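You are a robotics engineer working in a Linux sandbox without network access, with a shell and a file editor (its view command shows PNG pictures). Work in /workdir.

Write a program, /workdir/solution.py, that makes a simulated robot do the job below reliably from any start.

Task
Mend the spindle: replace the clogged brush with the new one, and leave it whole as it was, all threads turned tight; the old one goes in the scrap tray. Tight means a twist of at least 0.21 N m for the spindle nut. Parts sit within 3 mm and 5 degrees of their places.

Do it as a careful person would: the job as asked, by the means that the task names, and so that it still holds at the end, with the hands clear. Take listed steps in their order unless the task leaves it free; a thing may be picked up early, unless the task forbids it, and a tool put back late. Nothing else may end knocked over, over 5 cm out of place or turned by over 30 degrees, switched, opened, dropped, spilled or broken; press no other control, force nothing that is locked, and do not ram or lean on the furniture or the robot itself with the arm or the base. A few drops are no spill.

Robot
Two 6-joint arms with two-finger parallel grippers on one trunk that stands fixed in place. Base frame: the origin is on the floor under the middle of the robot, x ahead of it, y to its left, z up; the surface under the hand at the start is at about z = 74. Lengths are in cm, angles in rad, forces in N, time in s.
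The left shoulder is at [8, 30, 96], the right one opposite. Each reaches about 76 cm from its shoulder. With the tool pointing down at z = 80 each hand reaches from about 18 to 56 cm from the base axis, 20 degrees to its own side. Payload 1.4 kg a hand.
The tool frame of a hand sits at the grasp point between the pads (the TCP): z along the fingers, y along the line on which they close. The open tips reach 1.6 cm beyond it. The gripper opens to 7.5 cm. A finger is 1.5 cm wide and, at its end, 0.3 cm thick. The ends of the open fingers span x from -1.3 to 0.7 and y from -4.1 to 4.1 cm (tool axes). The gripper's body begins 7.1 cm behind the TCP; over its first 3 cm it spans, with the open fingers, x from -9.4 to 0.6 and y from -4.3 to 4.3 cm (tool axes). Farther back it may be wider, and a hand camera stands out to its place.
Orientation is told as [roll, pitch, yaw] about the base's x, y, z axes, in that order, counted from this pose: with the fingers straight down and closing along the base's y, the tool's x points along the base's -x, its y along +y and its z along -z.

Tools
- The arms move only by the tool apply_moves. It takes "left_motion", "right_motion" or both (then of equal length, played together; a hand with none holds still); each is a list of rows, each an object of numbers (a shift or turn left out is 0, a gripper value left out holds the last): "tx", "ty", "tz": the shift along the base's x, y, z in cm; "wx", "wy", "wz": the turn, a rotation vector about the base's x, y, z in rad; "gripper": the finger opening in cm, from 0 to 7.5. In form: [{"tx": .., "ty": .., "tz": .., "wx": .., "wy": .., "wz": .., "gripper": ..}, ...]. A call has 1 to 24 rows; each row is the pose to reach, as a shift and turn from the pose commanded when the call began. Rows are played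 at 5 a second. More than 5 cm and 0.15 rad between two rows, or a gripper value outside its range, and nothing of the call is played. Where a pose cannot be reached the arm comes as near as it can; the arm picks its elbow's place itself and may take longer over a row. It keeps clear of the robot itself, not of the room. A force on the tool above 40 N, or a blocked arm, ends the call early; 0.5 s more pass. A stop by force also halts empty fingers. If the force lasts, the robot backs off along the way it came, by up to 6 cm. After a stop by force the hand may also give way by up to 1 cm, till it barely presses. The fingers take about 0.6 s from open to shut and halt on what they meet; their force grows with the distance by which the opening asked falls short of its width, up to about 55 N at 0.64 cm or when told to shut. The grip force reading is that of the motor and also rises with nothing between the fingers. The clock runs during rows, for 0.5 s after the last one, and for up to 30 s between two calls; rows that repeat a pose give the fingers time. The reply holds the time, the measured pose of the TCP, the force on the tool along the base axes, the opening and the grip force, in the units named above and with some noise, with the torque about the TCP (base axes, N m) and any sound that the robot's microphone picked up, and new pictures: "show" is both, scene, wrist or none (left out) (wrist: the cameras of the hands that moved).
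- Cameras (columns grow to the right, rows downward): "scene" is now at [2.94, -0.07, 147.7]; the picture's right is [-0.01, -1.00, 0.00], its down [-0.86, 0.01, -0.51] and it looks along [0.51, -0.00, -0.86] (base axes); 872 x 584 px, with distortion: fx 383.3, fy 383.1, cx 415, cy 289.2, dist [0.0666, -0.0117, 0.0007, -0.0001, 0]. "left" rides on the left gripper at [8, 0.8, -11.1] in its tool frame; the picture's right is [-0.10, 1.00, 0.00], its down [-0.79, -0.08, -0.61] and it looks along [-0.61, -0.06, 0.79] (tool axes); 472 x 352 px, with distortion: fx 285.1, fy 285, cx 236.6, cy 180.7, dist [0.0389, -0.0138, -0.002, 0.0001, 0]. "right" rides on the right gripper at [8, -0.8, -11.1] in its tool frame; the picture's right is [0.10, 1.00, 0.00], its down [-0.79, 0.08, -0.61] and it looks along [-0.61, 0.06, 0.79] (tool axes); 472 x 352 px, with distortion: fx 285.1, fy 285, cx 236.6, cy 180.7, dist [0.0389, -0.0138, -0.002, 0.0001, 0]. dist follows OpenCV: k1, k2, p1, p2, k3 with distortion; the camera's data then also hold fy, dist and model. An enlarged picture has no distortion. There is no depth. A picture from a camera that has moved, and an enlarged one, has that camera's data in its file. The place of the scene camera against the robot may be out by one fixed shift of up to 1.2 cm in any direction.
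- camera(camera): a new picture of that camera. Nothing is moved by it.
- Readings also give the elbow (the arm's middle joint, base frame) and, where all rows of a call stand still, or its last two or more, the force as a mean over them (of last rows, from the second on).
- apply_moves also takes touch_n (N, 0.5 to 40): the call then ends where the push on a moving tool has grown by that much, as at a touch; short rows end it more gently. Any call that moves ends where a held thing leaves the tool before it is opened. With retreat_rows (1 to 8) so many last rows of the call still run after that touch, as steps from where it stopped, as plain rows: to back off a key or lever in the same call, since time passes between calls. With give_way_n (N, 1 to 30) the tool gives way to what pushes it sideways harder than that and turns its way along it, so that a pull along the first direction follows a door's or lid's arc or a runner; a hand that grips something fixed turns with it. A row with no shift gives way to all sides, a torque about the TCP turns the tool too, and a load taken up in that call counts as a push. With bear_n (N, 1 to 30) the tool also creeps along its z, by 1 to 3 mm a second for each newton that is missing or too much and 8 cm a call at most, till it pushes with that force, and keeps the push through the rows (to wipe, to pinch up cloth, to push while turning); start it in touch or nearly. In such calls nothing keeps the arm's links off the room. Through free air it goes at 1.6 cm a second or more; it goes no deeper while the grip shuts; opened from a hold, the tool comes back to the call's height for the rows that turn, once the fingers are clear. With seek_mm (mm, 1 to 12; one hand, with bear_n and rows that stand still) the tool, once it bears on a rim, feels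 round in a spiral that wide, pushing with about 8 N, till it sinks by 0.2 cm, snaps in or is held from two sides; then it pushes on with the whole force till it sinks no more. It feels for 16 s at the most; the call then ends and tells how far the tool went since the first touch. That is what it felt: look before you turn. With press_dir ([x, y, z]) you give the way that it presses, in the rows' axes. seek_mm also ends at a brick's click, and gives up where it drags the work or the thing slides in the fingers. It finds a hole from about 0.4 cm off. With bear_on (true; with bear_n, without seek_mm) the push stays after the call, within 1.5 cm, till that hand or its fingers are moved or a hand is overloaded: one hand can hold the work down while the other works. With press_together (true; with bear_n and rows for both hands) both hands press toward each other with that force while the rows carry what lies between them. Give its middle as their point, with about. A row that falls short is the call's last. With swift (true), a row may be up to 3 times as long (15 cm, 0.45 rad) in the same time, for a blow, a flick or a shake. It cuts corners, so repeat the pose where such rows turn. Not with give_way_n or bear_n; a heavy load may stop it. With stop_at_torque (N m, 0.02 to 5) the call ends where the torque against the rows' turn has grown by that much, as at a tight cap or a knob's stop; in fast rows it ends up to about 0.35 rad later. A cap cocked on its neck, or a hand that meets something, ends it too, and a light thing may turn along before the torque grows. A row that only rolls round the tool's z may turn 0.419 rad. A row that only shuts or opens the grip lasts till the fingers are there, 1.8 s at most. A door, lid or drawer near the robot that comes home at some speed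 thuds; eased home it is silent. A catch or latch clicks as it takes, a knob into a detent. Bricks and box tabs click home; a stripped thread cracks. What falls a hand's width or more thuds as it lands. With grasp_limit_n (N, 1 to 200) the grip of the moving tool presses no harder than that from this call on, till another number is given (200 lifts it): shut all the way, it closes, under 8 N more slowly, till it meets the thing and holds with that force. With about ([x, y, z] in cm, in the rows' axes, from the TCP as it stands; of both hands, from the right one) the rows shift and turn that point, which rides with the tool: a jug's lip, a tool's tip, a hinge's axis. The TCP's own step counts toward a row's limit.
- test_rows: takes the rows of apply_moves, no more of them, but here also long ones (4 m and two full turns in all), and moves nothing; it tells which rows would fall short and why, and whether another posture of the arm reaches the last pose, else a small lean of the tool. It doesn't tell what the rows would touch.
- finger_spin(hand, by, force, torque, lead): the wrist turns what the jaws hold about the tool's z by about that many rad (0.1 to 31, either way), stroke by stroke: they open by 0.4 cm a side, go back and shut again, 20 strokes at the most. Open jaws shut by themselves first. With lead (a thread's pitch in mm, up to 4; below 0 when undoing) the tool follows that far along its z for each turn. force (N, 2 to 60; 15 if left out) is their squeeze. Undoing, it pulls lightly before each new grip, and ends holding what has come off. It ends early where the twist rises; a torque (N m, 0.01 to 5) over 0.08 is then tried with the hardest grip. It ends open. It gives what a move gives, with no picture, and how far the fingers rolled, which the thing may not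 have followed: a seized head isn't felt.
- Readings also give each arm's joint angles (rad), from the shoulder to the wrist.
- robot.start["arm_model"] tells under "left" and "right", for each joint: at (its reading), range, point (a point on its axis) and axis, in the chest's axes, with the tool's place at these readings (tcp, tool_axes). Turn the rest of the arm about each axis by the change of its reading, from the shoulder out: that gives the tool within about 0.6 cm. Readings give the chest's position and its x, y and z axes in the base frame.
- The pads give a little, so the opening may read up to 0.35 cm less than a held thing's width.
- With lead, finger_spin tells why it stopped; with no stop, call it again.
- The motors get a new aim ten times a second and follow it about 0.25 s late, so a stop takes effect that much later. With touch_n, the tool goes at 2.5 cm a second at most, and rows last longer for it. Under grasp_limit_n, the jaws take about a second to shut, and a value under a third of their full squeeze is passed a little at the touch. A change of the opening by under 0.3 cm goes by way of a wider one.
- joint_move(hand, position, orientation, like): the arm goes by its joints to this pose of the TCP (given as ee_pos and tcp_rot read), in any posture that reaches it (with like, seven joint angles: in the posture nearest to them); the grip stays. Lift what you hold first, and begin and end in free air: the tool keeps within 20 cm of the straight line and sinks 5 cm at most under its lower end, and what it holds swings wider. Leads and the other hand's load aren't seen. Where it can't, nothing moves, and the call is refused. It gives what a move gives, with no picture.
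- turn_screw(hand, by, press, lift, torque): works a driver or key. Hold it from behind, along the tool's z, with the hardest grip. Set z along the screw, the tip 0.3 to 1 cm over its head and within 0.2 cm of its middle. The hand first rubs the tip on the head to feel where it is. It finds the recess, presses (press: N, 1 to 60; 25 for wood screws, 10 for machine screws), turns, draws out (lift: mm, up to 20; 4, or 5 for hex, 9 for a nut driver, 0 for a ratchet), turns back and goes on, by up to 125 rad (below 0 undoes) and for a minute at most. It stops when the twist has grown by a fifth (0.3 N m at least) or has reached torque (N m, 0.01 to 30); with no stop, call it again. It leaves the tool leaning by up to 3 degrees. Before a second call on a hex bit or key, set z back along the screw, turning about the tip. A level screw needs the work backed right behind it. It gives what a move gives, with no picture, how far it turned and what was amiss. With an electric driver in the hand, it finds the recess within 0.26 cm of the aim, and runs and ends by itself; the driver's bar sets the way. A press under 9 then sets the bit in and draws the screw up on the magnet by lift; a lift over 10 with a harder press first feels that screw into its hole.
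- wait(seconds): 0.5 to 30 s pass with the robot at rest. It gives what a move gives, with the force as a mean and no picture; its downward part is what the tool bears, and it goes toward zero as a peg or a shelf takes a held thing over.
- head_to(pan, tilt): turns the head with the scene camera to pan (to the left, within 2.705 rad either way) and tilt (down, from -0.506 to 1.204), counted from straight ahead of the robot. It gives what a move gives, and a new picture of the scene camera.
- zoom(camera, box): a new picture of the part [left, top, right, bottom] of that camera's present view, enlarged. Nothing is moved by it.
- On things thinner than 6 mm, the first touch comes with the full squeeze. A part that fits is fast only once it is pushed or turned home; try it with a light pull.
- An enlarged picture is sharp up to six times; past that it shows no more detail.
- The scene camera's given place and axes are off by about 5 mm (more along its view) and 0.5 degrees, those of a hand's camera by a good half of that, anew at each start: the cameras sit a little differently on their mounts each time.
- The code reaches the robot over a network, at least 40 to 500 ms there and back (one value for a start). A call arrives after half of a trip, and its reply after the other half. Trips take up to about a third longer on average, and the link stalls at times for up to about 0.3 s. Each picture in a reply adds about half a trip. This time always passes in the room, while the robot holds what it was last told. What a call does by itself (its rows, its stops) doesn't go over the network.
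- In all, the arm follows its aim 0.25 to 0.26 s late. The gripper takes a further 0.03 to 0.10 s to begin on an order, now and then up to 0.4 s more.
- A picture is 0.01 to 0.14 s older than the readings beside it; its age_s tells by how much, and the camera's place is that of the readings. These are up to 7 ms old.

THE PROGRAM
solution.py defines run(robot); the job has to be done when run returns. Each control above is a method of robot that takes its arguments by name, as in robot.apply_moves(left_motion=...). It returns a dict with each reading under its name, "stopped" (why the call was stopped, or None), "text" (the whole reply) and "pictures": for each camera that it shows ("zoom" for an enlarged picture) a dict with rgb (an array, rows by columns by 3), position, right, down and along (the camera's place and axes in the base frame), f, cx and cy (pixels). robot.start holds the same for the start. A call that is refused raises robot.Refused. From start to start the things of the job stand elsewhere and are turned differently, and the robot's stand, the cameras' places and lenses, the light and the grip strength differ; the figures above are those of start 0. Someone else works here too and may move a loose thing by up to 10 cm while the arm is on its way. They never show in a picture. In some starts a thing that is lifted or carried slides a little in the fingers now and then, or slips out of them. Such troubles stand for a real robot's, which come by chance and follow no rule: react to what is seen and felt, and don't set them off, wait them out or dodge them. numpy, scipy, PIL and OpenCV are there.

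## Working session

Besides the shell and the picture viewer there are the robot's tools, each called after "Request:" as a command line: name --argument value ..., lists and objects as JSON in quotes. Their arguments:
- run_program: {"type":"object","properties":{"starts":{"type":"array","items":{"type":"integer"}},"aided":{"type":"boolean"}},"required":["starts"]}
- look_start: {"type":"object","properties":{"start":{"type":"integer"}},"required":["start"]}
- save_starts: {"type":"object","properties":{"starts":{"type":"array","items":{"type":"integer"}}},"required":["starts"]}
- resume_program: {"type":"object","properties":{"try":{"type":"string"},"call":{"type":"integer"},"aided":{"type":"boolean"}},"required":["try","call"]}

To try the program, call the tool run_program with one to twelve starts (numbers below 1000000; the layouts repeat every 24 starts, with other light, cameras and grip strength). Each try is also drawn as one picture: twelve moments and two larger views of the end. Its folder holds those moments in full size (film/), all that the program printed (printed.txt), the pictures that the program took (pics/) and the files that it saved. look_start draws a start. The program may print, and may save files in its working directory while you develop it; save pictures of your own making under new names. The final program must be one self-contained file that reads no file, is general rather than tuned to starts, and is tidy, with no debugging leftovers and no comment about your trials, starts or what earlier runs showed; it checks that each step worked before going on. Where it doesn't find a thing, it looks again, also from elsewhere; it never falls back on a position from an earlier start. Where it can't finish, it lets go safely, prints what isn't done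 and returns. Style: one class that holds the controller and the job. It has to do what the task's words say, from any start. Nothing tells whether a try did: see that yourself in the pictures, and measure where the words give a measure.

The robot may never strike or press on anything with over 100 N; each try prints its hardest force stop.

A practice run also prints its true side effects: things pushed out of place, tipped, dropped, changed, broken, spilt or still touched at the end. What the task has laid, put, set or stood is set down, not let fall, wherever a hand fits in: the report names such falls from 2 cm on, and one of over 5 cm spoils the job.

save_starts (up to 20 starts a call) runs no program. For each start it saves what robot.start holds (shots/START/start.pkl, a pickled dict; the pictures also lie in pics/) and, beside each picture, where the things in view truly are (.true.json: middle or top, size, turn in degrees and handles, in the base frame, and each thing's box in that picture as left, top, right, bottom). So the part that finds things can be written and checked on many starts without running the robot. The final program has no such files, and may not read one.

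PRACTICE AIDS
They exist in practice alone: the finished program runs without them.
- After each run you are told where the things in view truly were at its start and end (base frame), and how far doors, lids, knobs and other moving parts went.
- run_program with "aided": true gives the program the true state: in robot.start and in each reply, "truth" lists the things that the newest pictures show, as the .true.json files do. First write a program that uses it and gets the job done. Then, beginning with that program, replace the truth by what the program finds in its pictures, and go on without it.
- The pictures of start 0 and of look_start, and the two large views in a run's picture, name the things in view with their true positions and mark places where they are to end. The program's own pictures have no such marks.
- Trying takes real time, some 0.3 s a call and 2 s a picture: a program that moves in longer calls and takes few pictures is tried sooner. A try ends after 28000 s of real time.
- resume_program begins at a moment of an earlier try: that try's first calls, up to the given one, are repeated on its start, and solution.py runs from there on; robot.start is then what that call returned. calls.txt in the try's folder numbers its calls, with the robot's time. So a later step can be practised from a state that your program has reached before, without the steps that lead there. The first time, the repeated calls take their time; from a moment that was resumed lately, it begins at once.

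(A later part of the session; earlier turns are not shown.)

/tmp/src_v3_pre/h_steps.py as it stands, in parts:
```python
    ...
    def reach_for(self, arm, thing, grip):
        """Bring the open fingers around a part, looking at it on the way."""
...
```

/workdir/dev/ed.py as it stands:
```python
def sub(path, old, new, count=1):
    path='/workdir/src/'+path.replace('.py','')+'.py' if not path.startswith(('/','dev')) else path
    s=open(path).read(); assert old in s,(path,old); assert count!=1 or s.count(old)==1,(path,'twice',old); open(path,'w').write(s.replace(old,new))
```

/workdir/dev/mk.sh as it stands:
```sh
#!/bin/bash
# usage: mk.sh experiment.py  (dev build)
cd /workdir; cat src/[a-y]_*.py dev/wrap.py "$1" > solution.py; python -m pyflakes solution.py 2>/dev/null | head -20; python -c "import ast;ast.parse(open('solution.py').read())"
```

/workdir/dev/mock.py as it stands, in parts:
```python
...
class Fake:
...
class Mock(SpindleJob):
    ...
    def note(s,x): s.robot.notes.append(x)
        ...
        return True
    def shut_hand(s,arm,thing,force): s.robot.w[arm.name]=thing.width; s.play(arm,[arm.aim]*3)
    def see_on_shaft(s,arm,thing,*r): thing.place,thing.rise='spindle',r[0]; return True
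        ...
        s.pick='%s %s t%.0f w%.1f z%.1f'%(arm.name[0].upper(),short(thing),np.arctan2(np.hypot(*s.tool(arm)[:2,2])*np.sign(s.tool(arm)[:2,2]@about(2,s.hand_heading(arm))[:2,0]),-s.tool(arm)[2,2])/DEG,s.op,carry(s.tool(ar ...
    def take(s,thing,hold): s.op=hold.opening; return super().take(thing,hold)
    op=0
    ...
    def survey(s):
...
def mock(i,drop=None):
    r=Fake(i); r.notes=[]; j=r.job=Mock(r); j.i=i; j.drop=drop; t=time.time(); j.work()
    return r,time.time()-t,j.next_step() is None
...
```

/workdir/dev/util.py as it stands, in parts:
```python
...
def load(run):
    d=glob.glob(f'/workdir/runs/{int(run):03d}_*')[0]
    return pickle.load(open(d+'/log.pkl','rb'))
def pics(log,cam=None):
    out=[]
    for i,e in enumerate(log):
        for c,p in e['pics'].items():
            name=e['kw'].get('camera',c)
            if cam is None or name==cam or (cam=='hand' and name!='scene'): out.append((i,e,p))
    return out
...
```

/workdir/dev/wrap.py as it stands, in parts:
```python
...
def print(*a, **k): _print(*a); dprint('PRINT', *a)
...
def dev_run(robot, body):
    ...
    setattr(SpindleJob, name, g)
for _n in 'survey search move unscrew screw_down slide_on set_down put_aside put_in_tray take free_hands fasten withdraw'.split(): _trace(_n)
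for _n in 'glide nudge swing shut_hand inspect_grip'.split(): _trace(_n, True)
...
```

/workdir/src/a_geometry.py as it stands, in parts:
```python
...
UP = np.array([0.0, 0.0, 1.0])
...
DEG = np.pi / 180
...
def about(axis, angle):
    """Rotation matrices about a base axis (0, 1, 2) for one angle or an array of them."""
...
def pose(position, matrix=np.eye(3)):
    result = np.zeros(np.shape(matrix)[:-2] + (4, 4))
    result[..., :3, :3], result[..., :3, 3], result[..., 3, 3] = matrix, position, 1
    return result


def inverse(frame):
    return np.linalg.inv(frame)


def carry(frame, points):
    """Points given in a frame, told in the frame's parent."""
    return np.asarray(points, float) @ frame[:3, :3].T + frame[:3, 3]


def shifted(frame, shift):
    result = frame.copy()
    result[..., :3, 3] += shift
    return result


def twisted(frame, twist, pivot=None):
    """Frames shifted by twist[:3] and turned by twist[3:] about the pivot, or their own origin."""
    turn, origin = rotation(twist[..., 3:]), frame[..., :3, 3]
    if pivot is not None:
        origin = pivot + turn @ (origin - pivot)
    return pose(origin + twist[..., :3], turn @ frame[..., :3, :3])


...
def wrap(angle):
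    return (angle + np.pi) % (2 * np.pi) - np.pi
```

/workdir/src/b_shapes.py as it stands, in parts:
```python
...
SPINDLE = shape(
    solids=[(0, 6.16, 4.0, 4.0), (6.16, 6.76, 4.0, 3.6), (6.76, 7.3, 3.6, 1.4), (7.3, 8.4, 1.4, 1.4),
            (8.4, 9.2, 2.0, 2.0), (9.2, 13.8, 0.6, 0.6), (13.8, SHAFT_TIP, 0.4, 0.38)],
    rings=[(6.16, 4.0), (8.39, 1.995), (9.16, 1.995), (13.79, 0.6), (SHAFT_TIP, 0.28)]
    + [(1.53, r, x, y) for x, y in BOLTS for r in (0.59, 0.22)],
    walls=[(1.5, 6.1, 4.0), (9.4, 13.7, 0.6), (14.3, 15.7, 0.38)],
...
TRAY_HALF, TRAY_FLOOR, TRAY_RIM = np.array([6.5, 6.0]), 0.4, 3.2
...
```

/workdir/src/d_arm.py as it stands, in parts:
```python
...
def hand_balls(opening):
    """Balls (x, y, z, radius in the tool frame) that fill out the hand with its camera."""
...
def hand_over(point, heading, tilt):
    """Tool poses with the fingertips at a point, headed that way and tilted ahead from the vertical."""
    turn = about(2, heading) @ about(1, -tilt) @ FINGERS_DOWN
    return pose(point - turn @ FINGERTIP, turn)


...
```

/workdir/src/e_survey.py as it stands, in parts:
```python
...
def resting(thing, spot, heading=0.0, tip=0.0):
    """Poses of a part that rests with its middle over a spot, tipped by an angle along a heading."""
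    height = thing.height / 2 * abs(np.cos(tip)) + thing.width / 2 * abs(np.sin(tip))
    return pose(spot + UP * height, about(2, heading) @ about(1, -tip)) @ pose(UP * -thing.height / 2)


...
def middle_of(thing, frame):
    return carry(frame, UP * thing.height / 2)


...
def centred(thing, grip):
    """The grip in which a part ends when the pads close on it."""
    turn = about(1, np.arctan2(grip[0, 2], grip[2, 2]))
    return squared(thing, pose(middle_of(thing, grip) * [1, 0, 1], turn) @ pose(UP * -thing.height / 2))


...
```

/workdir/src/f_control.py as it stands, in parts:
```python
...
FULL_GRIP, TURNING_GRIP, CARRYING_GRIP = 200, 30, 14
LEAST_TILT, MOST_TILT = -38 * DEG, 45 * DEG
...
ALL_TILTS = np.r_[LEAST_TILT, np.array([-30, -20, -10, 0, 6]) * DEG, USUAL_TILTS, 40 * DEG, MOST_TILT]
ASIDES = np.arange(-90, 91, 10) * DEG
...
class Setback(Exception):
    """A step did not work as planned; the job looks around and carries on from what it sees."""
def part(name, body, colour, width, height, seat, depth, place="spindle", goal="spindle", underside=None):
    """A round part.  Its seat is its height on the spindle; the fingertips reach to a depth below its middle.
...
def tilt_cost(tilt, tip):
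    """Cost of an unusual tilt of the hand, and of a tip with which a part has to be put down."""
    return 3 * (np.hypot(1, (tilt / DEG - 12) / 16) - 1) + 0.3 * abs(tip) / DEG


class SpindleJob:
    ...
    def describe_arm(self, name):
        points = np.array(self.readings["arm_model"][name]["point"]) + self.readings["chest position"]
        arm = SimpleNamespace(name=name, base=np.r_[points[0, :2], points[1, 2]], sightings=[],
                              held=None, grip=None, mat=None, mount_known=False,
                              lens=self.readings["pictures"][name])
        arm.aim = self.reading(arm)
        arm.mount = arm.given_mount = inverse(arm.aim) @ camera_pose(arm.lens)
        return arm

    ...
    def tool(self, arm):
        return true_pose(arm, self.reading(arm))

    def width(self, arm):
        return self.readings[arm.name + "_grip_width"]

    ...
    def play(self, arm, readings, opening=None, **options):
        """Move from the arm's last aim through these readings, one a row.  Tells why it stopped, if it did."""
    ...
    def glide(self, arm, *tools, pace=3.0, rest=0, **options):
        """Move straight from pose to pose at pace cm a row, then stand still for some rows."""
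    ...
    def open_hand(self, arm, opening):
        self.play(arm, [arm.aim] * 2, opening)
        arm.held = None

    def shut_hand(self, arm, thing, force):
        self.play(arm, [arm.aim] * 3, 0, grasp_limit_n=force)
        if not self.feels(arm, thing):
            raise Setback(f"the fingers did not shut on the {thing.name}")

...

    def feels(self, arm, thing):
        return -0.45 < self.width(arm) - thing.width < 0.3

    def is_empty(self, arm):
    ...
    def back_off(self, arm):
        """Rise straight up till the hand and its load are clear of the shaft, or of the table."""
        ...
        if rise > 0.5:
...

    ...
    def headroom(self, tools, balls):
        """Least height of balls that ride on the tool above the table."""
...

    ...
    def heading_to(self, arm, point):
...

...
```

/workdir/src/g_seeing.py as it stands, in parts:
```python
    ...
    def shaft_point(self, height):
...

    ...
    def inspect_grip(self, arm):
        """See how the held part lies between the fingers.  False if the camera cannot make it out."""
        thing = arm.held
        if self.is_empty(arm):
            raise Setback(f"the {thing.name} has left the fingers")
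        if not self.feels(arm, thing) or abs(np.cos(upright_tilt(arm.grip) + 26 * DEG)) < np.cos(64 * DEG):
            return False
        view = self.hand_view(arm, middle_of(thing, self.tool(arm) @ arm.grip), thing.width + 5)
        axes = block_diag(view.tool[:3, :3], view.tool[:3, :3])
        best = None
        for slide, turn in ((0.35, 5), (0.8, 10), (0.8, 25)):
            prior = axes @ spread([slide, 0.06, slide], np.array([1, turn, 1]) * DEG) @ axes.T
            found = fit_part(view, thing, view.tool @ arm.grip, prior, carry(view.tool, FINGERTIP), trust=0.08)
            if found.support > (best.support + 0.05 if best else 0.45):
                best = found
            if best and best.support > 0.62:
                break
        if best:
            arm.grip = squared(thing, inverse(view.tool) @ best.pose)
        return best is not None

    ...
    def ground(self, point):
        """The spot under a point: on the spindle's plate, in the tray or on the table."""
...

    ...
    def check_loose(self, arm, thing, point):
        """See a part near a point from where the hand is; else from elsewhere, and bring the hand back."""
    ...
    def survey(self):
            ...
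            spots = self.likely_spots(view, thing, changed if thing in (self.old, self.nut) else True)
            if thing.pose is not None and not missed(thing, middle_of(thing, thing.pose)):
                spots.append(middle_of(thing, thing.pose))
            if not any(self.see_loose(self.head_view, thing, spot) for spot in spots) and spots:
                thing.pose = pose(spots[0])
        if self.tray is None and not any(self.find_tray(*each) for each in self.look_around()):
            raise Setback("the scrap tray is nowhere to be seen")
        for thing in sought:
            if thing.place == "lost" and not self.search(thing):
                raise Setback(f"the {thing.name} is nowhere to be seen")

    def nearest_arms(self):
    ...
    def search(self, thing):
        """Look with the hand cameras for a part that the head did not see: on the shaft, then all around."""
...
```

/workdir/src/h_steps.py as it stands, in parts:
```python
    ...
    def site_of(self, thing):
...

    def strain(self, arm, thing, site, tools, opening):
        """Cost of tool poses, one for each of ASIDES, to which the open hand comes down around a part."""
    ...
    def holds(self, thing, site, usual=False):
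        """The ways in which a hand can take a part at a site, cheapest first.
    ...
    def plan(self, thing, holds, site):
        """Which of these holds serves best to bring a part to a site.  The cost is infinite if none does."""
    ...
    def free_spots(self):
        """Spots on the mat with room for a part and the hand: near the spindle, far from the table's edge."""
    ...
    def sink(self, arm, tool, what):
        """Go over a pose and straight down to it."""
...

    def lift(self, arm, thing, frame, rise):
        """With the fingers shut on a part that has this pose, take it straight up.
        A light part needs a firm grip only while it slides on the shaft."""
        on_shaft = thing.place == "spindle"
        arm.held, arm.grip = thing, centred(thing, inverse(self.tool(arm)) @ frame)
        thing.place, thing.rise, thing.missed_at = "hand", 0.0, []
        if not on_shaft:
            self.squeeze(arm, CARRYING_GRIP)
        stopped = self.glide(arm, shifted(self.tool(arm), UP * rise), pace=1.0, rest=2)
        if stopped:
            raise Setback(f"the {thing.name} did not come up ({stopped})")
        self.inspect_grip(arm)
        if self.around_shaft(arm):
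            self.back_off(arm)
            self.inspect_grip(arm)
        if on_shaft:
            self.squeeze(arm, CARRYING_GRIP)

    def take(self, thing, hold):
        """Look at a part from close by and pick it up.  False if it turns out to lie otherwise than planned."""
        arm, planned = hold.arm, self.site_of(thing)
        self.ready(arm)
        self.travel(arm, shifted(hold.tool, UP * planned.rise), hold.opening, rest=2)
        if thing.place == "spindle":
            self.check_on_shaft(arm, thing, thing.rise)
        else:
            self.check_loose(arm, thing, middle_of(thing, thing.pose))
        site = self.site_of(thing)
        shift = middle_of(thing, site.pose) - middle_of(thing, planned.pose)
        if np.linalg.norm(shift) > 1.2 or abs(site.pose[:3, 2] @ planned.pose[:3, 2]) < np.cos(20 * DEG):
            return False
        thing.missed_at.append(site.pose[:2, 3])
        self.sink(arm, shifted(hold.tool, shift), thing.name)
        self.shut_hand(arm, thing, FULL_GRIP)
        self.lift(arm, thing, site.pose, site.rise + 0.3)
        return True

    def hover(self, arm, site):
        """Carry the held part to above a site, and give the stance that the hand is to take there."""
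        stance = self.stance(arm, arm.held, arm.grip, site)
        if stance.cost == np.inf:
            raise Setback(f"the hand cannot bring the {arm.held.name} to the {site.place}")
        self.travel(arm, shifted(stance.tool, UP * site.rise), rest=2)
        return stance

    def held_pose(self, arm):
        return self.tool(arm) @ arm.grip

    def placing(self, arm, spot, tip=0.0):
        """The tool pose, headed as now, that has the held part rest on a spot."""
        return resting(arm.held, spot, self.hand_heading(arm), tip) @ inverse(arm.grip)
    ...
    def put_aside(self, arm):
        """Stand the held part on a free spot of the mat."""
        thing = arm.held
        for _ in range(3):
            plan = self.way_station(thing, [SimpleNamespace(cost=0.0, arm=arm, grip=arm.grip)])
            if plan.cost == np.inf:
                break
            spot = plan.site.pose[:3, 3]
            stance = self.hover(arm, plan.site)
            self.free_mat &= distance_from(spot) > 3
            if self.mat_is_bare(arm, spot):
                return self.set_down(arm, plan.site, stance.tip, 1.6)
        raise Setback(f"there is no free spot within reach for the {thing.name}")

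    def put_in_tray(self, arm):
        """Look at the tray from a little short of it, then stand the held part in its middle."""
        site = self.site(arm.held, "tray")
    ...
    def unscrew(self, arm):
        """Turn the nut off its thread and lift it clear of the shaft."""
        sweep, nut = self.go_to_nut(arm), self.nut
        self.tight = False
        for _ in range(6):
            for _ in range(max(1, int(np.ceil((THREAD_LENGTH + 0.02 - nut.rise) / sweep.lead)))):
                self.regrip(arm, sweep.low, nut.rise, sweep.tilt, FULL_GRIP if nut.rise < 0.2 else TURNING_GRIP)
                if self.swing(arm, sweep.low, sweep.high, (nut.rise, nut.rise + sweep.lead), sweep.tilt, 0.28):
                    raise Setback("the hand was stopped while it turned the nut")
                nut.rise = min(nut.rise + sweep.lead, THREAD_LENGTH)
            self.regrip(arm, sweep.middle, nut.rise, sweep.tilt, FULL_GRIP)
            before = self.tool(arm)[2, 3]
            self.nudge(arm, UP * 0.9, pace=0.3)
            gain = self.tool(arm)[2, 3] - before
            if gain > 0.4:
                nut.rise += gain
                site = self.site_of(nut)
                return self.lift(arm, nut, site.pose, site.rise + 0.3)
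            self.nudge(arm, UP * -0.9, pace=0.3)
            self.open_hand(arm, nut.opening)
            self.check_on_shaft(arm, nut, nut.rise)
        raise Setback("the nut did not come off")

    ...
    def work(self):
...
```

```bash
cd /workdir && cat > dev/against.py <<'EOF'
# how often a part lying / standing against an obstacle can be taken.  usage: against.py part tip starts...
import sys; sys.argv,ARGS=sys.argv[:1],sys.argv[1:]
exec(open('/workdir/dev/mock.py').read().split("if __name__")[0])
def cases(j,t,tip,rng):
    r=t.width/2; over=r if tip<1 or tip>2 or r<1.04 else np.sqrt(r*r-(r-1.04)**2)
    for name,frame,half,d in (('plate',j.spindle,np.array(SPINDLE.plate[:2]),over),('tray',j.tray,TRAY_HALF,r)):
        for k in (0,1):
            for s in (-1,1):
                p=np.zeros(3); p[k]=s*(half[k]+d+.05); p[1-k]=rng.uniform(-4,4); q=carry(frame,p); q[2]=74
                n=frame[:3,k]*s; side=('far' if n[0]>.7 else 'near' if n[0]<-.7 else 'side')
                yield name+' '+side,q,np.arctan2(n[1],n[0])+np.pi/2*rng.choice([-1,1])+rng.normal()*.12
    if j.leaflet is not None:
        q=carry(j.leaflet.pose,[-r*.65-.7,rng.uniform(-15,15),0]); n=j.leaflet.pose[:3,0]
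        yield 'leaflet',q,np.arctan2(n[1],n[0])+np.pi/2*rng.choice([-1,1])+rng.normal()*.12
def setup(i):
    r=Fake(i); r.notes=[]; j=r.job=Mock(r); j.i=i; j.survey()
    j.new.place='spindle'; j.old.place='tray'; j.old.pose=pose(j.ground(j.tray[:3,3]))
    return j
if __name__=='__main__':
  import collections; R=collections.defaultdict(list)
  for i in map(int,ARGS[2:]):
    j=setup(i); t=getattr(j,ARGS[0]); tip=float(ARGS[1])*DEG; rng=np.random.default_rng(i)
    if t is j.new: j.flange.place=j.nut.place='tray'; j.flange.pose=j.nut.pose=j.old.pose
    for name,q,h in cases(j,t,tip,rng):
        if q[0]<20 or (name!='leaflet' and j.leaflet is not None and carry(inverse(j.leaflet.pose),q)[0]>-2): continue
        if (name[:4]=='tray' and (abs(q-j.spindle[:3,3])[:2]<np.array(SPINDLE.plate[:2])+t.width/2).all()) or (name[:4]!='tray' and (abs(carry(inverse(j.tray),q))[:2]<TRAY_HALF+t.width/2).all()): continue
        t.place='table'; t.pose=resting(t,q,h,tip); c=time.time()
        H=j.holds(t,j.site_of(t)); res='hold' if H else '-'
        if not H and hasattr(j,'pinches') and j.pinches(t): res='pinch'
        R[name].append(res); R['cpu'].append(time.time()-c)
  print('cpu %.1f'%np.mean(R.pop('cpu')))
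  for k,v in sorted(R.items()): print(k,dict(collections.Counter(v)))
EOF
(python dev/against.py nut 90 $(seq 0 23) > /tmp/a1.txt 2>&1 &); python dev/against.py nut 0 $(seq 0 23) > /tmp/a2.txt 2>&1; sleep 3; cat /tmp/a1.txt /tmp/a2.txt
```

```text
cpu 0.1
leaflet {'-': 24}
plate far {'-': 23}
plate near {'-': 24}
plate side {'-': 47}
tray far {'hold': 24}
tray near {'hold': 21}
tray side {'hold': 43, '-': 1}
cpu 0.1
leaflet {'hold': 22, '-': 2}
plate far {'hold': 6, '-': 17}
plate near {'hold': 24}
plate side {'hold': 47}
tray far {'hold': 24}
tray near {'hold': 21}
tray side {'hold': 44}
```

```bash
cd /workdir && cat > dev/against2.py <<'EOF'
import sys; A2=sys.argv[1:]
exec(open('/workdir/dev/against.py').read().split("if __name__=='__main__':\n  import")[0])
import collections; R=collections.defaultdict(list)
def clear(j,arm,t,tools,opening,width):
    column=np.array([shifted(tools,UP*s*4.8) for s in (0,.5,1)]); balls=np.vstack([hand_balls(o) for o in np.linspace(width,opening,3)])
    slack,gaps=j.slack(arm,column).min(0),j.gaps(column,balls,t).min(0).min(-1)
    return np.where((slack>0)&(j.headroom(tools,balls[balls[:,2]<-3])>.3)&(j.headroom(tools,balls)>.1),gaps,-9)
for i in map(int,A2[2:]):
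    j=setup(i); t=getattr(j,A2[0]); tip=float(A2[1])*DEG; rng=np.random.default_rng(i)
    if t is j.new: j.flange.place=j.nut.place='tray'; j.flange.pose=j.nut.pose=j.old.pose
    for name,q,h in cases(j,t,tip,rng):
        if q[0]<20 or (name!='leaflet' and j.leaflet is not None and carry(inverse(j.leaflet.pose),q)[0]>-2): continue
        if (name[:4]=='tray' and (abs(q-j.spindle[:3,3])[:2]<np.array(SPINDLE.plate[:2])+t.width/2).all()) or (name[:4]!='tray' and (abs(carry(inverse(j.tray),q))[:2]<TRAY_HALF+t.width/2).all()): continue
        t.place='table'; t.pose=resting(t,q,h,tip); m=middle_of(t,t.pose); res=''
        roll=pin=-9
        for arm,tilt in product(j.arms,ALL_TILTS):
            hs=h+np.array([0,np.pi])[:,None]+np.array([-10,0,10])*DEG; hs=hs.ravel()
            for r in (-35,-20,20,35):
                T=twisted(hand_over(m-UP*t.depth,hs,tilt),np.r_[0,0,0,t.pose[:3,2]*r*DEG],m)
                roll=max(roll,clear(j,arm,t,T,t.width+1.2,t.width).max())
            hs=(h+np.pi/2+np.array([0,np.pi])[:,None]+np.array([-15,0,15])*DEG).ravel()
            pin=max(pin,clear(j,arm,t,hand_over(m-UP*0.1,hs,tilt),t.height+2,t.height).max())
        R[name].append(('roll ' if roll>0 else '')+('pinch' if pin>0 else ''))
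for k,v in sorted(R.items()): print(k,dict(collections.Counter(v)))
EOF
(python dev/against2.py nut 90 $(seq 0 23) > /tmp/a1.txt 2>&1 &); python dev/against2.py new 90 $(seq 0 23) > /tmp/a2.txt 2>&1; sleep 5; cat /tmp/a1.txt; echo; cat /tmp/a2.txt;  python dev/against.py new 90 $(seq 0 23)
```

```text
Traceback (most recent call last):
  File "/workdir/dev/against2.py", line 19, in <module>
    T=twisted(hand_over(m-UP*t.depth,hs,tilt),np.r_[0,0,0,t.pose[:3,2]*r*DEG],m)
  File "<string>", line 74, in twisted
ValueError: matmul: Input operand 1 has a mismatch in its core dimension 0, with gufunc signature (n?,k),(k,m?)->(n?,m?) (size 6 is different from 3)

Traceback (most recent call last):
  File "/workdir/dev/against2.py", line 19, in <module>
    T=twisted(hand_over(m-UP*t.depth,hs,tilt),np.r_[0,0,0,t.pose[:3,2]*r*DEG],m)
  File "<string>", line 74, in twisted
ValueError: matmul: Input operand 1 has a mismatch in its core dimension 0, with gufunc signature (n?,k),(k,m?)->(n?,m?) (size 6 is different from 3)
cpu 0.1
leaflet {'-': 24}
plate far {'hold': 13, '-': 9}
plate near {'hold': 22, '-': 2}
plate side {'hold': 40, '-': 1}
tray far {'hold': 21, '-': 1}
tray near {'hold': 21}
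tray side {'hold': 39}
```

```bash
cd /workdir && sed -i 's|T=twisted(hand_over(m-UP\*t.depth,hs,tilt),np.r_\[0,0,0,t.pose\[:3,2\]\*r\*DEG\],m)|T=twisted(np.eye(4),np.r_[0,0,0,t.pose[:3,2]*r*DEG],m)@hand_over(m-UP*t.depth,hs,tilt)|' dev/against2.py; (python dev/against2.py nut 90 $(seq 0 23) > /tmp/a1.txt 2>&1 &); python dev/against2.py new 90 $(seq 0 23) > /tmp/a2.txt 2>&1; sleep 8; cat /tmp/a1.txt; echo; cat /tmp/a2.txt
```

```text
leaflet {'pinch': 20, '': 4}
plate far {'roll pinch': 4, '': 16, 'roll ': 2, 'pinch': 1}
plate near {'roll pinch': 24}
plate side {'roll pinch': 43, 'pinch': 4}
tray far {'pinch': 24}
tray near {'pinch': 18, '': 3}
tray side {'pinch': 44}

leaflet {'pinch': 24}
plate far {'roll pinch': 7, 'pinch': 15}
plate near {'roll pinch': 17, 'pinch': 7}
plate side {'roll pinch': 40, 'pinch': 1}
tray far {'pinch': 22}
tray near {'pinch': 21}
tray side {'pinch': 39}
```

```bash
cd /workdir && python - <<'EOF'
import sys; sys.path.insert(0,'dev')
from ed import sub
sub('h_steps','''    def strain(self, arm, thing, site, tools, opening):
        """Cost of tool poses, one for each of ASIDES, to which the open hand comes down around a part."""
        column = np.array([shifted(tools, UP * share * site.rise) for share in (0, 0.5, 1)])
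        balls = hand_balls(opening)
''','''    def strain(self, arm, thing, site, tools, opening, width):
        """Cost of tool poses, one for each of ASIDES, to which the open hand comes down to shut on a part."""
        column = np.array([shifted(tools, UP * share * site.rise) for share in (0, 0.5, 1)])
        balls = hand_balls(*np.linspace(width, opening, 3))
''')
sub('h_steps','''            cost = self.strain(arm, thing, site, tools, opening) + extra + (across / 0.12) ** 2 + (not arm.sightings)
            cost += tilt_cost(tilt, np.clip(upright, LEAST_TILT, MOST_TILT) - upright)
''','''            cost = self.strain(arm, thing, site, tools, opening, thing.width) + extra + (across / 0.12) ** 2
            cost += tilt_cost(tilt, np.clip(upright, LEAST_TILT, MOST_TILT) - upright) + (not arm.sightings)
''')
sub('h_steps','''            cost = self.strain(arm, thing, site, tools, thing.opening) + tilt_cost(tilt, tilt - upright) + extra
''','''            cost = self.strain(arm, thing, site, tools, thing.opening, thing.width)
            cost += tilt_cost(tilt, tilt - upright) + extra
''')
sub('d_arm','''def hand_balls(opening):
    """Balls (x, y, z, radius in the tool frame) that fill out the hand with its camera."""
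    finger = [(x, opening / 2 + y, z, radius) for xs, y, z, radius in (
''','''def hand_balls(*openings):
    """Balls (x, y, z, radius in the tool frame) that fill out the hand with its camera, at these openings."""
    finger = [(x, opening / 2 + y, z, radius) for opening in openings for xs, y, z, radius in (
''')
sub('h_steps','''    # ------------------------------------------------------------------------ handling
''','''    def pinch(self, thing):
        """The best way to take a lying part by its ends and draw it to a free spot where it can be held."""
        site, middle, opening = self.site_of(thing), middle_of(thing, thing.pose), thing.height + 2
        best = SimpleNamespace(cost=np.inf)
        for spot in sorted(self.free_spots(), key=lambda spot: np.linalg.norm(spot - middle))[:12]:
            pull = spot - self.ground(middle)
            onward = self.holds(thing, self.site(thing, "table", shifted(thing.pose, pull)))
            way = pose(np.zeros(3), np.tile(np.eye(3), (6, 1, 1)))
            for arm, tilt in product(self.arms, ALL_TILTS) if onward else ():
                pass
        return best

    # ------------------------------------------------------------------------ handling
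''') if 0 else None
EOF
cat > dev/dead.py <<'EOF'
import sys; A2=sys.argv[1:]
exec(open('/workdir/dev/against.py').read().split("if __name__=='__main__':\n  import")[0])
for i in map(int,A2[1:]):
    j=setup(i); t=getattr(j,A2[0])
    if t is j.new: j.flange.place=j.nut.place='tray'; j.flange.pose=j.nut.pose=j.old.pose
    print('start',i,'spindle',j.spindle[:2,3],'leaflet',j.leaflet and j.leaflet.pose[:2,3].round())
    for x in np.arange(16,3,-1.5):
        row=''
        for y in np.arange(15,-15.1,-1.5):
            q=j.shaft_point(0)+[x,y,0]
            if (abs(np.array([x,y]))<np.array(SPINDLE.plate[:2])+t.width/2).all(): row+='#'; continue
            if j.leaflet is not None and carry(inverse(j.leaflet.pose),q)[0]>-t.width/2: row+='L'; continue
            t.place='table'; t.pose=pose(q); row+='.' if j.holds(t,j.site_of(t)) else 'X'
        if set(row)!={'L'}: print('%4.1f'%x,row)
EOF
(python dev/dead.py nut 4 6 9 > /tmp/a1.txt 2>&1 &); python dev/dead.py new 4 6 9 > /tmp/a2.txt 2>&1; sleep 10; cat /tmp/a1.txt; echo; cat /tmp/a2.txt
```

```text
start 4 spindle [44.3 -6. ] leaflet [57. -0.]
11.5 .LLLLLLLLLLLLLLLLLLLL
10.0 ......LLLLLLLLLLLLLLL
 8.5 ............LLLLLLLLL
 7.0 .....###########.LLLL
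 5.5 .....###########.....
 4.0 .....###########.....
start 6 spindle [39.3  4. ] leaflet [55.  9.]
14.5 ...LLLLLLLLLLLLLLLLLL
13.0 .......LLLLLLLLLLLLLL
11.5 ...........LLLLLLLLLL
10.0 ...............LLLLLL
 8.5 ...................LL
 7.0 .....###########.....
 5.5 .....###########.....
 4.0 .....###########.....
start 9 spindle [49.3  9. ] leaflet [58. 12.]
 7.0 LLLLL###########LLLLL
 5.5 .....###########LLLLL
 4.0 .....###########.....
```

```bash
cd /workdir && sleep 15; cat /tmp/a1.txt; python dev/dead.py nut 2 10 11 13
```

```text
start 4 spindle [44.3 -6. ] leaflet [57. -0.]
13.0 .LLLLLLLLLLLLLLLLLLLL
11.5 ......LLLLLLLLLLLLLLL
10.0 ...........LLLLLLLLLL
 8.5 ................LLLLL
 7.0 .........XXX.........
 5.5 .....###########.....
 4.0 .....###########.....
start 6 spindle [39.3  4. ] leaflet [55.  9.]
16.0 ...LLLLLLLLLLLLLLLLLL
14.5 .......LLLLLLLLLLLLLL
13.0 ...........LLLLLLLLLL
11.5 ...............LLLLLL
10.0 ...................LL
 8.5 .....................
 7.0 .....................
 5.5 .....###########.....
 4.0 .X...###########.....
start 9 spindle [49.3  9. ] leaflet [58. 12.]
 7.0 .......XXXXXXXLLLLLLL
 5.5 .....###########.....
 4.0 .....###########.....
start 2 spindle [49.3  9. ] leaflet [62. 12.]
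13.0 LLLLLLLLLLLLLLLLLL...
11.5 LLLLLLLLL.X..........
10.0 .....................
 8.5 .....................
 7.0 ........XXXXXX.......
 5.5 .....###########.....
 4.0 .....###########.....
start 10 spindle [44.3 -1. ] leaflet [60.  2.]
14.5 ............LLLLLLLLL
13.0 .....................
11.5 .....................
10.0 .....................
 8.5 .....................
 7.0 ........XXXXX........
 5.5 .....###########.....
 4.0 .....###########.....
start 11 spindle [39.3  4. ] leaflet [52. -1.]
13.0 ...LLLLLLLLLLLLLLLLLL
11.5 ...........LLLLLLLLLL
10.0 ...................LL
 8.5 .....................
 7.0 .....................
 5.5 .....###########.....
 4.0 .....###########.....
start 13 spindle [39.3 -6. ] leaflet [ 48. -14.]
 8.5 .......LLLLLLLLLLLLLL
 7.0 .........XXXX........
 5.5 .....###########.....
 4.0 .....###########.....
```

```bash
cd /workdir && python - <<'EOF'
import sys; sys.path.insert(0,'dev')
from ed import sub
sub('h_steps','''    # ------------------------------------------------------------------------ handling
''','''    def pinch(self, thing):
        """The best way to take a lying part by its ends and draw it to a free spot where it can be held."""
        site, middle, opening = self.site_of(thing), middle_of(thing, thing.pose), thing.height + 2
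        lift = UP * (0.6 if thing.place == "table" else site.rise)
        best = SimpleNamespace(cost=np.inf)
        for spot in sorted(self.free_spots(), key=lambda spot: np.linalg.norm(spot - middle))[:12]:
            pull = spot - self.ground(middle)
            swept = np.array([np.r_[middle + lift + share * pull, thing.width / 2] for share in (0.3, 0.6, 0.9)])
            onward = self.holds(thing, self.site(thing, "table", shifted(site.pose, pull)))
            if not onward or self.gaps(np.eye(4), swept, thing).min() < 0:
                continue
            for arm, tilt in product(self.arms, ALL_TILTS):
                headings = self.heading_to(arm, middle) + ASIDES
                askew = np.hypot(*(site.pose[:3, 2] @ about(2, headings)).T[::2])
                tools = hand_over(middle - UP * thing.depth, headings, tilt)
                cost = np.mean([self.strain(arm, thing, site, shifted(tools, shift), opening, thing.height)
                                for shift in (0, lift + pull / 2, pull)], axis=0)
                cost += (askew / 0.12) ** 2 + tilt_cost(tilt, 0) + onward[0].cost + np.linalg.norm(pull)
                cost[askew > 0.35] = np.inf
                if cost.min() < best.cost:
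                    best = SimpleNamespace(cost=cost.min(), arm=arm, tool=tools[cost.argmin()], opening=opening,
                                           way=[lift, lift + pull, pull])
        return best

    # ------------------------------------------------------------------------ handling
''')
sub('h_steps','''    def take(self, thing, hold):
        """Look at a part from close by and pick it up.  False if it turns out to lie otherwise than planned."""
''','''    def reach_for(self, thing, hold):
        """Look at a part from close by and bring the fingers around it.  False if it lies otherwise than planned."""
''')
sub('h_steps','''        self.sink(arm, shifted(hold.tool, shift), thing.name)
        self.shut_hand(arm, thing, FULL_GRIP)
        self.lift(arm, thing, site.pose, site.rise + 0.3)
        return True
''','''        self.sink(arm, shifted(hold.tool, shift), thing.name)
        return True

    def draw_out(self, thing):
        """Draw a part that has rolled up against something out into the open."""
        pinch = self.pinch(thing)
        if pinch.cost == np.inf:
            raise Setback(f"no hand can get at the {thing.name}")
        if not self.reach_for(thing, pinch):
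            return
        arm = pinch.arm
        self.shut_hand(arm, thing, CARRYING_GRIP, thing.height)
        if self.glide(arm, *[shifted(self.tool(arm), shift) for shift in pinch.way], pace=0.8, rest=2):
            raise Setback(f"the {thing.name} did not come along")
        self.open_hand(arm, pinch.opening)
        self.back_off(arm)
        self.check_loose(arm, thing, middle_of(thing, thing.pose) + pinch.way[-1])
''')
sub('h_steps','''    def lift(self, arm, thing, frame, rise):
        """With the fingers shut on a part that has this pose, take it straight up.
        A light part needs a firm grip only while it slides on the shaft."""
        on_shaft = thing.place == "spindle"
        arm.held, arm.grip = thing, centred(thing, inverse(self.tool(arm)) @ frame)
''','''    def lift(self, arm, thing):
        """With the fingers shut on a part, take it straight up.
        A light part needs a firm grip only while it slides on the shaft."""
        site, on_shaft = self.site_of(thing), thing.place == "spindle"
        arm.held, arm.grip = thing, centred(thing, inverse(self.tool(arm)) @ site.pose)
''')
sub('h_steps','''shifted(self.tool(arm), UP * rise), pace=1.0, rest=2)
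        if stopped:
            raise Setback(f"the {thing.name} did not come up''','''shifted(self.tool(arm), UP * (site.rise + 0.3)), pace=1.0, rest=2)
        if stopped:
            raise Setback(f"the {thing.name} did not come up''')
sub('h_steps','''                site = self.site_of(nut)
                return self.lift(arm, nut, site.pose, site.rise + 0.3)
''','''                return self.lift(arm, nut)
''')
sub('h_steps','''        if plan.cost == np.inf:
            raise Setback(f"no hand can get at the {thing.name}")
        arm = plan.hold.arm
        if thing is self.nut and thing.place == "spindle":
            self.unscrew(arm)
        elif not self.take(thing, plan.hold):
            return
''','''        if plan.cost == np.inf:
            return self.draw_out(thing)
        arm = plan.hold.arm
        if thing is self.nut and thing.place == "spindle":
            self.unscrew(arm)
        elif self.reach_for(thing, plan.hold):
            self.shut_hand(arm, thing, FULL_GRIP)
            self.lift(arm, thing)
        else:
            return
''')
sub('h_steps','''        site, middle, opening = self.site_of(thing), middle_of(thing, thing.pose), thing.height + 2
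        lift = UP''','''        site = self.site_of(thing)
        middle, opening = middle_of(thing, site.pose), thing.height + 2
        lift = UP''')
sub('f_control','''    def shut_hand(self, arm, thing, force):
        self.play(arm, [arm.aim] * 3, 0, grasp_limit_n=force)
        if not self.feels(arm, thing):
''','''    def shut_hand(self, arm, thing, force, width=None):
        self.play(arm, [arm.aim] * 3, 0, grasp_limit_n=force)
        if not self.feels(arm, width or thing.width):
''')
sub('f_control','''    def feels(self, arm, thing):
        return -0.45 < self.width(arm) - thing.width < 0.3
''','''    def feels(self, arm, width):
        return -0.45 < self.width(arm) - width < 0.3
''')
sub('g_seeing','''        if not self.feels(arm, thing) or abs''','''        if not self.feels(arm, thing.width) or abs''')
sub('g_seeing','''            if thing.place == "lost" and not self.search(thing):
                raise''','''            if thing.place == "lost" and not self.search(thing):
                thing.missed_at = []
                raise''')
s=open('dev/mock.py').read()
s=s.replace("def shut_hand(s,arm,thing,force): s.robot.w[arm.name]=thing.width;","def shut_hand(s,arm,thing,force,width=None): s.robot.w[arm.name]=width or thing.width;")
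s=s.replace("def take(s,thing,hold): s.op=hold.opening; return super().take(thing,hold)","""def reach_for(s,thing,hold):
        s.op=hold.opening; r=super().reach_for(thing,hold)
        if hasattr(hold,'way'): s.true[thing.name]=shifted(thing.pose,hold.way[-1]); s.note('PINCH %s cost %.0f pull %s'%(hold.arm.name,hold.cost,hold.way[-1].round(1)))
        return r""")
open('dev/mock.py','w').write(s)
s=open('dev/wrap.py').read()
s=s.replace("put_in_tray take free_hands","put_in_tray reach_for draw_out free_hands")
open('dev/wrap.py','w').write(s)
s=open('dev/against.py').read()
s=s.replace("hasattr(j,'pinches') and j.pinches(t)","j.pinch(t).cost<np.inf")
open('dev/against.py','w').write(s)
EOF
grep -n "feels(" src/*.py; (python dev/against.py nut 90 $(seq 0 23) > /tmp/a1.txt 2>&1 &); python dev/against.py new 90 $(seq 0 2 23) > /tmp/a2.txt 2>&1;  cat /tmp/a2.txt; python dev/against.py flange 90 $(seq 0 3 23); sleep 100; cat /tmp/a1.txt
```

```text
src/f_control.py:119:        if not self.feels(arm, width or thing.width):
src/f_control.py:126:    def feels(self, arm, width):
src/g_seeing.py:104:        if not self.feels(arm, thing.width) or abs(np.cos(upright_tilt(arm.grip) + 26 * DEG)) < np.cos(64 * DEG):
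cpu 3.2
leaflet {'pinch': 10, '-': 2}
plate far {'hold': 9, '-': 2, 'pinch': 1}
plate near {'hold': 12}
plate side {'hold': 21}
tray far {'pinch': 8, '-': 2}
tray near {'pinch': 9, '-': 1}
tray side {'-': 3, 'pinch': 17}
cpu 3.2
leaflet {'pinch': 7, '-': 1}
plate far {'hold': 6, '-': 1}
plate near {'hold': 8}
plate side {'hold': 14}
tray far {'pinch': 8}
tray near {'pinch': 5, '-': 2}
tray side {'-': 1, 'pinch': 13}
Still running in the background as job /tmp/bash_jobs.1000/f3e7d9e30eb6 (pid 7366).
```

```bash
cd /workdir; cat /tmp/bash_jobs.1000/f3e7d9e30eb6/rc; cat /tmp/a1.txt; ps aux | grep against | grep -v grep | head; tail -3 solution.py
```

```text
0
    r = _bare(self, arm, spot); dprint('   bare #%d' % len(LOG), r, spot); return r
SpindleJob.mat_is_bare = _b
def run(robot): dev_run(robot, lambda r: SpindleJob(r).work())
```

```bash
cd /workdir && python dev/mock.py 0 5 10 15 19 21 | cut -c1-330; cat /tmp/a1.txt
```

```text
0 OK cpu 6 sim 458 R nut t12 w0.0 z16.4 s0.26->[-0. 10.] | R flange t12 w6.7 z13.4 s0.43->[  8. -12.] | L clogged t25 w7.5 z10.4 s0.73->tray | R new t12 w7.5 z1.2 s0.47->shaft | R flange t12 w6.7 z0.2 s0.36->shaft | R nut t12 w5.3 z0.4 s0.28->shaft
5 OK cpu 5 sim 447 L nut t25 w0.0 z16.4 s0.55->[ 8. 13.] | L flange t16 w6.7 z13.4 s0.69->[-12.  -1.] | L clogged t20 w7.5 z10.4 s0.67->tray | L new t20 w7.5 z1.2 s0.54->shaft | L flange t16 w6.7 z0.2 s0.24->shaft | L nut t16 w5.3 z0.4 s0.16->shaft
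10 OK cpu 6 sim 478 L nut t25 w0.0 z16.4 s0.77->[-2. 13.] | R flange t12 w6.7 z13.4 s0.38->[  8. -13.] | R clogged t16 w7.5 z10.4 s0.59->tray | L new t20 w7.5 z1.2 s0.54->shaft | R flange t12 w6.7 z0.2 s0.19->shaft | L nut t16 w5.3 z0.4 s0.16->shaft
15 OK cpu 6 sim 471 R nut t20 w0.0 z16.4 s0.71->[  2. -15.] | L flange t16 w6.7 z13.4 s0.54->[ 6. 17.] | R clogged t16 w7.5 z10.4 s0.28->tray | R new t16 w7.5 z1.2 s0.47->shaft | L flange t16 w6.7 z0.2 s0.24->shaft | R nut t16 w5.3 z0.4 s0.27->shaft
19 OK cpu 8 sim 481 L nut t20 w0.0 z16.4 s0.35->[ -1. -11.] | L flange t16 w6.7 z13.4 s0.79->[-11.   1.] | L clogged t16 w7.5 z10.4 s0.73->tray | R new t12 w7.5 z1.2 s0.53->[-9. -9.] | L new t16 w7.5 z1.2 s0.47->shaft | L flange t16 w6.7 z0.2 s0.35->shaft | L nut t16 w5.3 z0.4 s0.26->shaft
21 OK cpu 7 sim 503 R nut t25 w0.0 z16.4 s0.66->[  2. -12.] | L flange t12 w6.7 z13.4 s0.78->[-10.   6.] | L clogged t12 w7.5 z10.4 s0.79->tray | L new t12 w7.5 z1.2 s0.44->shaft | L flange t12 w6.7 z0.2 s0.32->shaft | R nut t20 w5.3 z0.4 s0.16->shaft
```

```bash
cd /workdir && for i in $(seq 50); do pgrep -f dev/against.py >/dev/null || break; sleep 10; done; cat /tmp/a1.txt
```

```text
cpu 5.5
leaflet {'pinch': 20, '-': 4}
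plate far {'pinch': 4, '-': 19}
plate near {'pinch': 20, '-': 4}
plate side {'pinch': 45, '-': 2}
tray far {'pinch': 20, '-': 4}
tray near {'pinch': 13, '-': 8}
tray side {'-': 5, 'pinch': 39}
```

```bash
cd /workdir && cat > dev/why.py <<'EOF'
import sys; A2=sys.argv[1:]
exec(open('/workdir/dev/against.py').read().split("if __name__=='__main__':\n  import")[0])
for i in map(int,A2[2:]):
    j=setup(i); t=getattr(j,A2[0]); tip=float(A2[1])*DEG; rng=np.random.default_rng(i)
    for name,q,h in cases(j,t,tip,rng):
        if name in('plate far',): continue
        if q[0]<20 or (name!='leaflet' and j.leaflet is not None and carry(inverse(j.leaflet.pose),q)[0]>-2): continue
        if (name[:4]=='tray' and (abs(q-j.spindle[:3,3])[:2]<np.array(SPINDLE.plate[:2])+t.width/2).all()) or (name[:4]!='tray' and (abs(carry(inverse(j.tray),q))[:2]<TRAY_HALF+t.width/2).all()): continue
        t.place='table'; t.pose=resting(t,q,h,tip); m=middle_of(t,t.pose); site=j.site_of(t)
        def feas(shifts):
            for arm,tilt in product(j.arms,ALL_TILTS):
                hs=j.heading_to(arm,m)+ASIDES; ask=np.hypot(*(site.pose[:3,2]@about(2,hs)).T[::2]); T=hand_over(m-UP*t.depth,hs,tilt)
                c=sum(j.strain(arm,t,site,shifted(T,s),t.height+2,t.height) for s in shifts); c[ask>.35]=np.inf
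                if c.min()<np.inf: return True
            return False
        out=''
        if not feas([0]): out='no pinch at all'
        else:
          for spot in sorted(j.free_spots(),key=lambda s:np.linalg.norm(s-m))[:12]:
            pull=spot-j.ground(m); sw=np.array([np.r_[m+UP*.6+s*pull,t.width/2] for s in(.3,.6,.9)])
            k='S' if j.gaps(np.eye(4),sw,t).min()<0 else 'H' if not feas([0,UP*.6+pull/2,pull]) else 'O' if not j.holds(t,j.site(t,'table',shifted(t.pose,pull))) else '+'
            out+='%s%.0f '%(k,np.linalg.norm(pull))
            if k=='+': out=''; break
        if out: print(i,name,q[:2].round(),'rel',(q-j.spindle[:3,3])[:2].round(),'head %.0f'%(wrap(h)/DEG),out,flush=True)
EOF
(python dev/why.py nut 90 $(seq 0 11) > /tmp/a1.txt 2>&1 &); python dev/why.py nut 90 $(seq 12 23); sleep 10; cat /tmp/a1.txt
```

```text
12 tray near [23.  8.] rel [-21.   9.] head -79 no pinch at all
13 plate near [33. -3.] rel [-6.  3.] head -83 H5 H5 H6 H6 H6 H6 H7 H7 H7 H7 H7 H7 
13 tray side [29. 21.] rel [-10.  27.] head 16 S11 S13 S14 S16 S16 S17 S17 S17 S18 S18 S19 S19 
13 tray near [26. 13.] rel [-13.  19.] head -84 no pinch at all
14 plate near [33.  7.] rel [-6.  3.] head -101 H5 H5 H7 H7 H7 H7 H8 H8 H9 H9 H9 H10 
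14 tray far [32. 11.] rel [-8.  7.] head -113 H7 S7 S7 S9 H9 S9 S9 S10 H10 S10 H11 H11 
14 leaflet [49.  6.] rel [10.  2.] head -86 no pinch at all
15 plate side [44.  7.] rel [-0.  8.] head -173 no pinch at all
15 tray near [28. 10.] rel [-16.  11.] head 107 H5 H5 H6 H6 H7 H8 H8 H8 H9 H9 H10 S10 
16 tray side [47. 33.] rel [ 2. 29.] head 162 S11 S11 S12 S13 S13 S14 S14 S15 S15 S15 S15 S16 
17 tray far [58. 31.] rel [ 9. 22.] head 104 S15 S16 S17 S17 S18 S18 H18 S18 S18 S19 S19 S19 
20 tray side [52. 37.] rel [ 3. 28.] head -22 S12 S12 S14 S14 S15 S16 S16 S16 S17 S17 S17 S18 
20 tray far [56. 29.] rel [ 7. 20.] head 70 S13 S15 S16 S17 S17 S17 S18 S18 S18 S18 S18 S18 
20 leaflet [60.  9.] rel [11.  0.] head -96 no pinch at all
22 tray near [31. 10.] rel [-14.  16.] head 71 H5 H5 H6 H6 H6 H7 H7 H7 H7 H7 H8 H8 
23 tray near [24.  6.] rel [-21.  12.] head 51 no pinch at all
0 tray side [48. 23.] rel [ 4. 29.] head 144 S14 S14 S15 S16 S16 S16 S17 S17 S18 S18 S18 S18 
1 tray near [24. 19.] rel [-21.  20.] head -119 no pinch at all
2 plate side [47. 17.] rel [-2.  8.] head -4 no pinch at all
2 tray side [50. 17.] rel [1. 8.] head -168 no pinch at all
2 tray far [54. 27.] rel [ 5. 18.] head 93 S16 S17 S17 S18 S18 S19 S19 S19 S19 S19 S19 S19 
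3 tray near [26. 12.] rel [-14.  23.] head -119 S6 S8 S8 S10 S10 S10 S11 S12 S12 S12 S12 S13 
6 plate near [33.  4.] rel [-6.  0.] head -108 H5 H5 H5 H6 H6 H6 H7 H7 H7 H7 H7 H8 
7 plate near [33.  5.] rel [-6.  1.] head -92 H5 H5 H6 H6 H7 H7 H7 H7 H8 H8 H8 H9 
7 leaflet [48.  4.] rel [9. 0.] head 88 no pinch at all
9 tray near [30. 25.] rel [-20.  16.] head -81 S9 S9 S11 S11 S11 H12 S12 S12 S13 S13 S13 S14 
9 leaflet [56.  6.] rel [ 7. -3.] head -103 no pinch at all
```

```bash
cd /workdir && python - <<'EOF'
s=open('src/h_steps.py').read()
a=s.index('    def pinch(self'); b=s.index('    # ------------------------------------------------------------------------ handling')
s=s[:a]+'''    def pinches(self, thing, site):
        """The ways in which a hand can take a lying part by its ends."""
        middle, opening = middle_of(thing, site.pose), thing.height + 2
        for arm, tilt in product(self.arms, ALL_TILTS):
            headings = self.heading_to(arm, middle) + ASIDES
            along, _, up = (site.pose[:3, 2] @ about(2, headings)).T
            tools, askew = hand_over(middle - UP * thing.depth, headings, tilt), np.hypot(along, up)
            cost = self.strain(arm, thing, site, tools, opening, thing.height) + (askew / 0.12) ** 2
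            cost[askew > 0.35] = np.inf
            if cost.min() < np.inf:
                yield SimpleNamespace(cost=cost + tilt_cost(tilt, 0), arm=arm, tools=tools, opening=opening)

    def way_out(self, thing):
        """The best pinch and way by which to draw a lying part to a free spot where a hand can hold it."""
        site, best = self.site_of(thing), SimpleNamespace(cost=np.inf)
        middle, pinches = middle_of(thing, site.pose), list(self.pinches(thing, site))
        pulls = sorted(self.free_spots() - self.ground(middle), key=np.linalg.norm)[:80:2]
        for rise, pull in product((0.6, site.rise), pulls) if pinches else ():
            lift, length = UP * rise, rise + np.linalg.norm(pull)
            swept = np.array([np.r_[middle + lift + share * pull, thing.width / 2] for share in np.linspace(0.2, 1, 9)])
            if length > best.cost / 2 or self.gaps(np.eye(4), swept, thing).min() < 0:
                continue
            onward = self.holds(thing, self.site(thing, "table", shifted(site.pose, pull)))
            for each in pinches if onward else ():
                cost = each.cost + 2 * length + onward[0].cost
                for shift in (lift + pull / 3, lift + pull * 2 / 3, pull):
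                    cost += self.strain(each.arm, thing, site, shifted(each.tools, shift), each.opening, thing.height) / 3
                if cost.min() < best.cost:
                    best = SimpleNamespace(cost=cost.min(), arm=each.arm, tool=each.tools[cost.argmin()],
                                           opening=each.opening, way=[lift, lift + pull, pull])
        return best

'''+s[b:]
s=s.replace("pinch = self.pinch(thing)","pinch = self.way_out(thing)")
open('src/h_steps.py','w').write(s)
s=open('dev/against.py').read()
s=s.replace("j.pinch(t).cost","j.way_out(t).cost").replace("print('cpu %.1f'%np.mean(R.pop('cpu')))","print('cpu',np.percentile(R.pop('cpu'),[50,90,100]).round(1))")
open('dev/against.py','w').write(s)
EOF
(timeout 550 python dev/against.py nut 90 0 1 2 3 6 > /tmp/a1.txt 2>&1 &); timeout 550 python dev/against.py nut 90 7 9 13 14 15; sleep 15; cat /tmp/a1.txt
```

```text
cpu [ 5.1 14.3 20.3]
leaflet {'-': 3, 'pinch': 2}
plate far {'-': 5}
plate near {'pinch': 5}
plate side {'pinch': 9, '-': 1}
tray far {'pinch': 5}
tray near {'pinch': 2, '-': 1}
tray side {'pinch': 8}
```

```bash
cd /workdir; cat /tmp/a1.txt; pgrep -af against; sed -n '/def draw_out/,/def hover/p' src/h_steps.py; awk 'length>120{print FILENAME": "FNR": "length}' src/*.py; cp keep/final_a.py solution.py
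```

```text
cpu [ 6.4 13.  26.7]
leaflet {'pinch': 5}
plate far {'pinch': 1, '-': 4}
plate near {'pinch': 5}
plate side {'pinch': 9, '-': 1}
tray far {'pinch': 5}
tray near {'pinch': 4, '-': 1}
tray side {'pinch': 9, '-': 1}
    def draw_out(self, thing):
        """Draw a part that has rolled up against something out into the open."""
        pinch = self.way_out(thing)
        if pinch.cost == np.inf:
            raise Setback(f"no hand can get at the {thing.name}")
        if not self.reach_for(thing, pinch):
            return
        arm = pinch.arm
        self.shut_hand(arm, thing, CARRYING_GRIP, thing.height)
        if self.glide(arm, *[shifted(self.tool(arm), shift) for shift in pinch.way], pace=0.8, rest=2):
            raise Setback(f"the {thing.name} did not come along")
        self.open_hand(arm, pinch.opening)
        self.back_off(arm)
        self.check_loose(arm, thing, middle_of(thing, thing.pose) + pinch.way[-1])

    def hover(self, arm, site):
src/h_steps.py: 129: 122
```

```bash
cd /workdir && python - <<'EOF'
import sys; sys.path.insert(0,'dev')
from ed import sub
sub('h_steps','''                cost = each.cost + 2 * length + onward[0].cost
                for shift in (lift + pull / 3, lift + pull * 2 / 3, pull):
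                    cost += self.strain(each.arm, thing, site, shifted(each.tools, shift), each.opening, thing.height) / 3
''','''                strains = [self.strain(each.arm, thing, site, shifted(each.tools, shift), each.opening, thing.height)
                           for shift in (lift + pull / 3, lift + pull * 2 / 3, pull)]
                cost = each.cost + np.mean(strains, axis=0) + 2 * length + onward[0].cost
''')
import pickle,numpy as np
m=pickle.load(open('shots/15/start.pkl','rb'))['arm_model']
lit={h:{'point':np.array(m[h]['point']).tolist()} for h in m if h in('left','right')}
open('dev/res.py','w').write('''MODEL = %r
def body(r):
    st = dict(r.start); pics = {}
    for c in ('left', 'right'):
        x = r.camera(camera=c); st.update(x); pics.update(x['pictures'])
    st['pictures'] = pics; st.setdefault('arm_model', MODEL); r.start = st
    j = SpindleJob(r); j.new.place = 'spindle'; j.old.place = j.nut.place = 'lost'; j.head.first_tone = 0
    j.work()
def run(robot): dev_run(robot, body)
'''%lit)
EOF
dev/mk.sh dev/res.py; sed -n 168,178p runs/019_start111/calls.txt
```

```text
168 308.4 s apply_moves
169 309.4 s apply_moves
170 312.4 s apply_moves
171 313.8 s apply_moves
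172 317.6 s apply_moves
173 317.7 s zoom
174 317.9 s zoom
175 318.2 s zoom
176 321.1 s zoom
177 327.3 s apply_moves
178 327.5 s zoom
```

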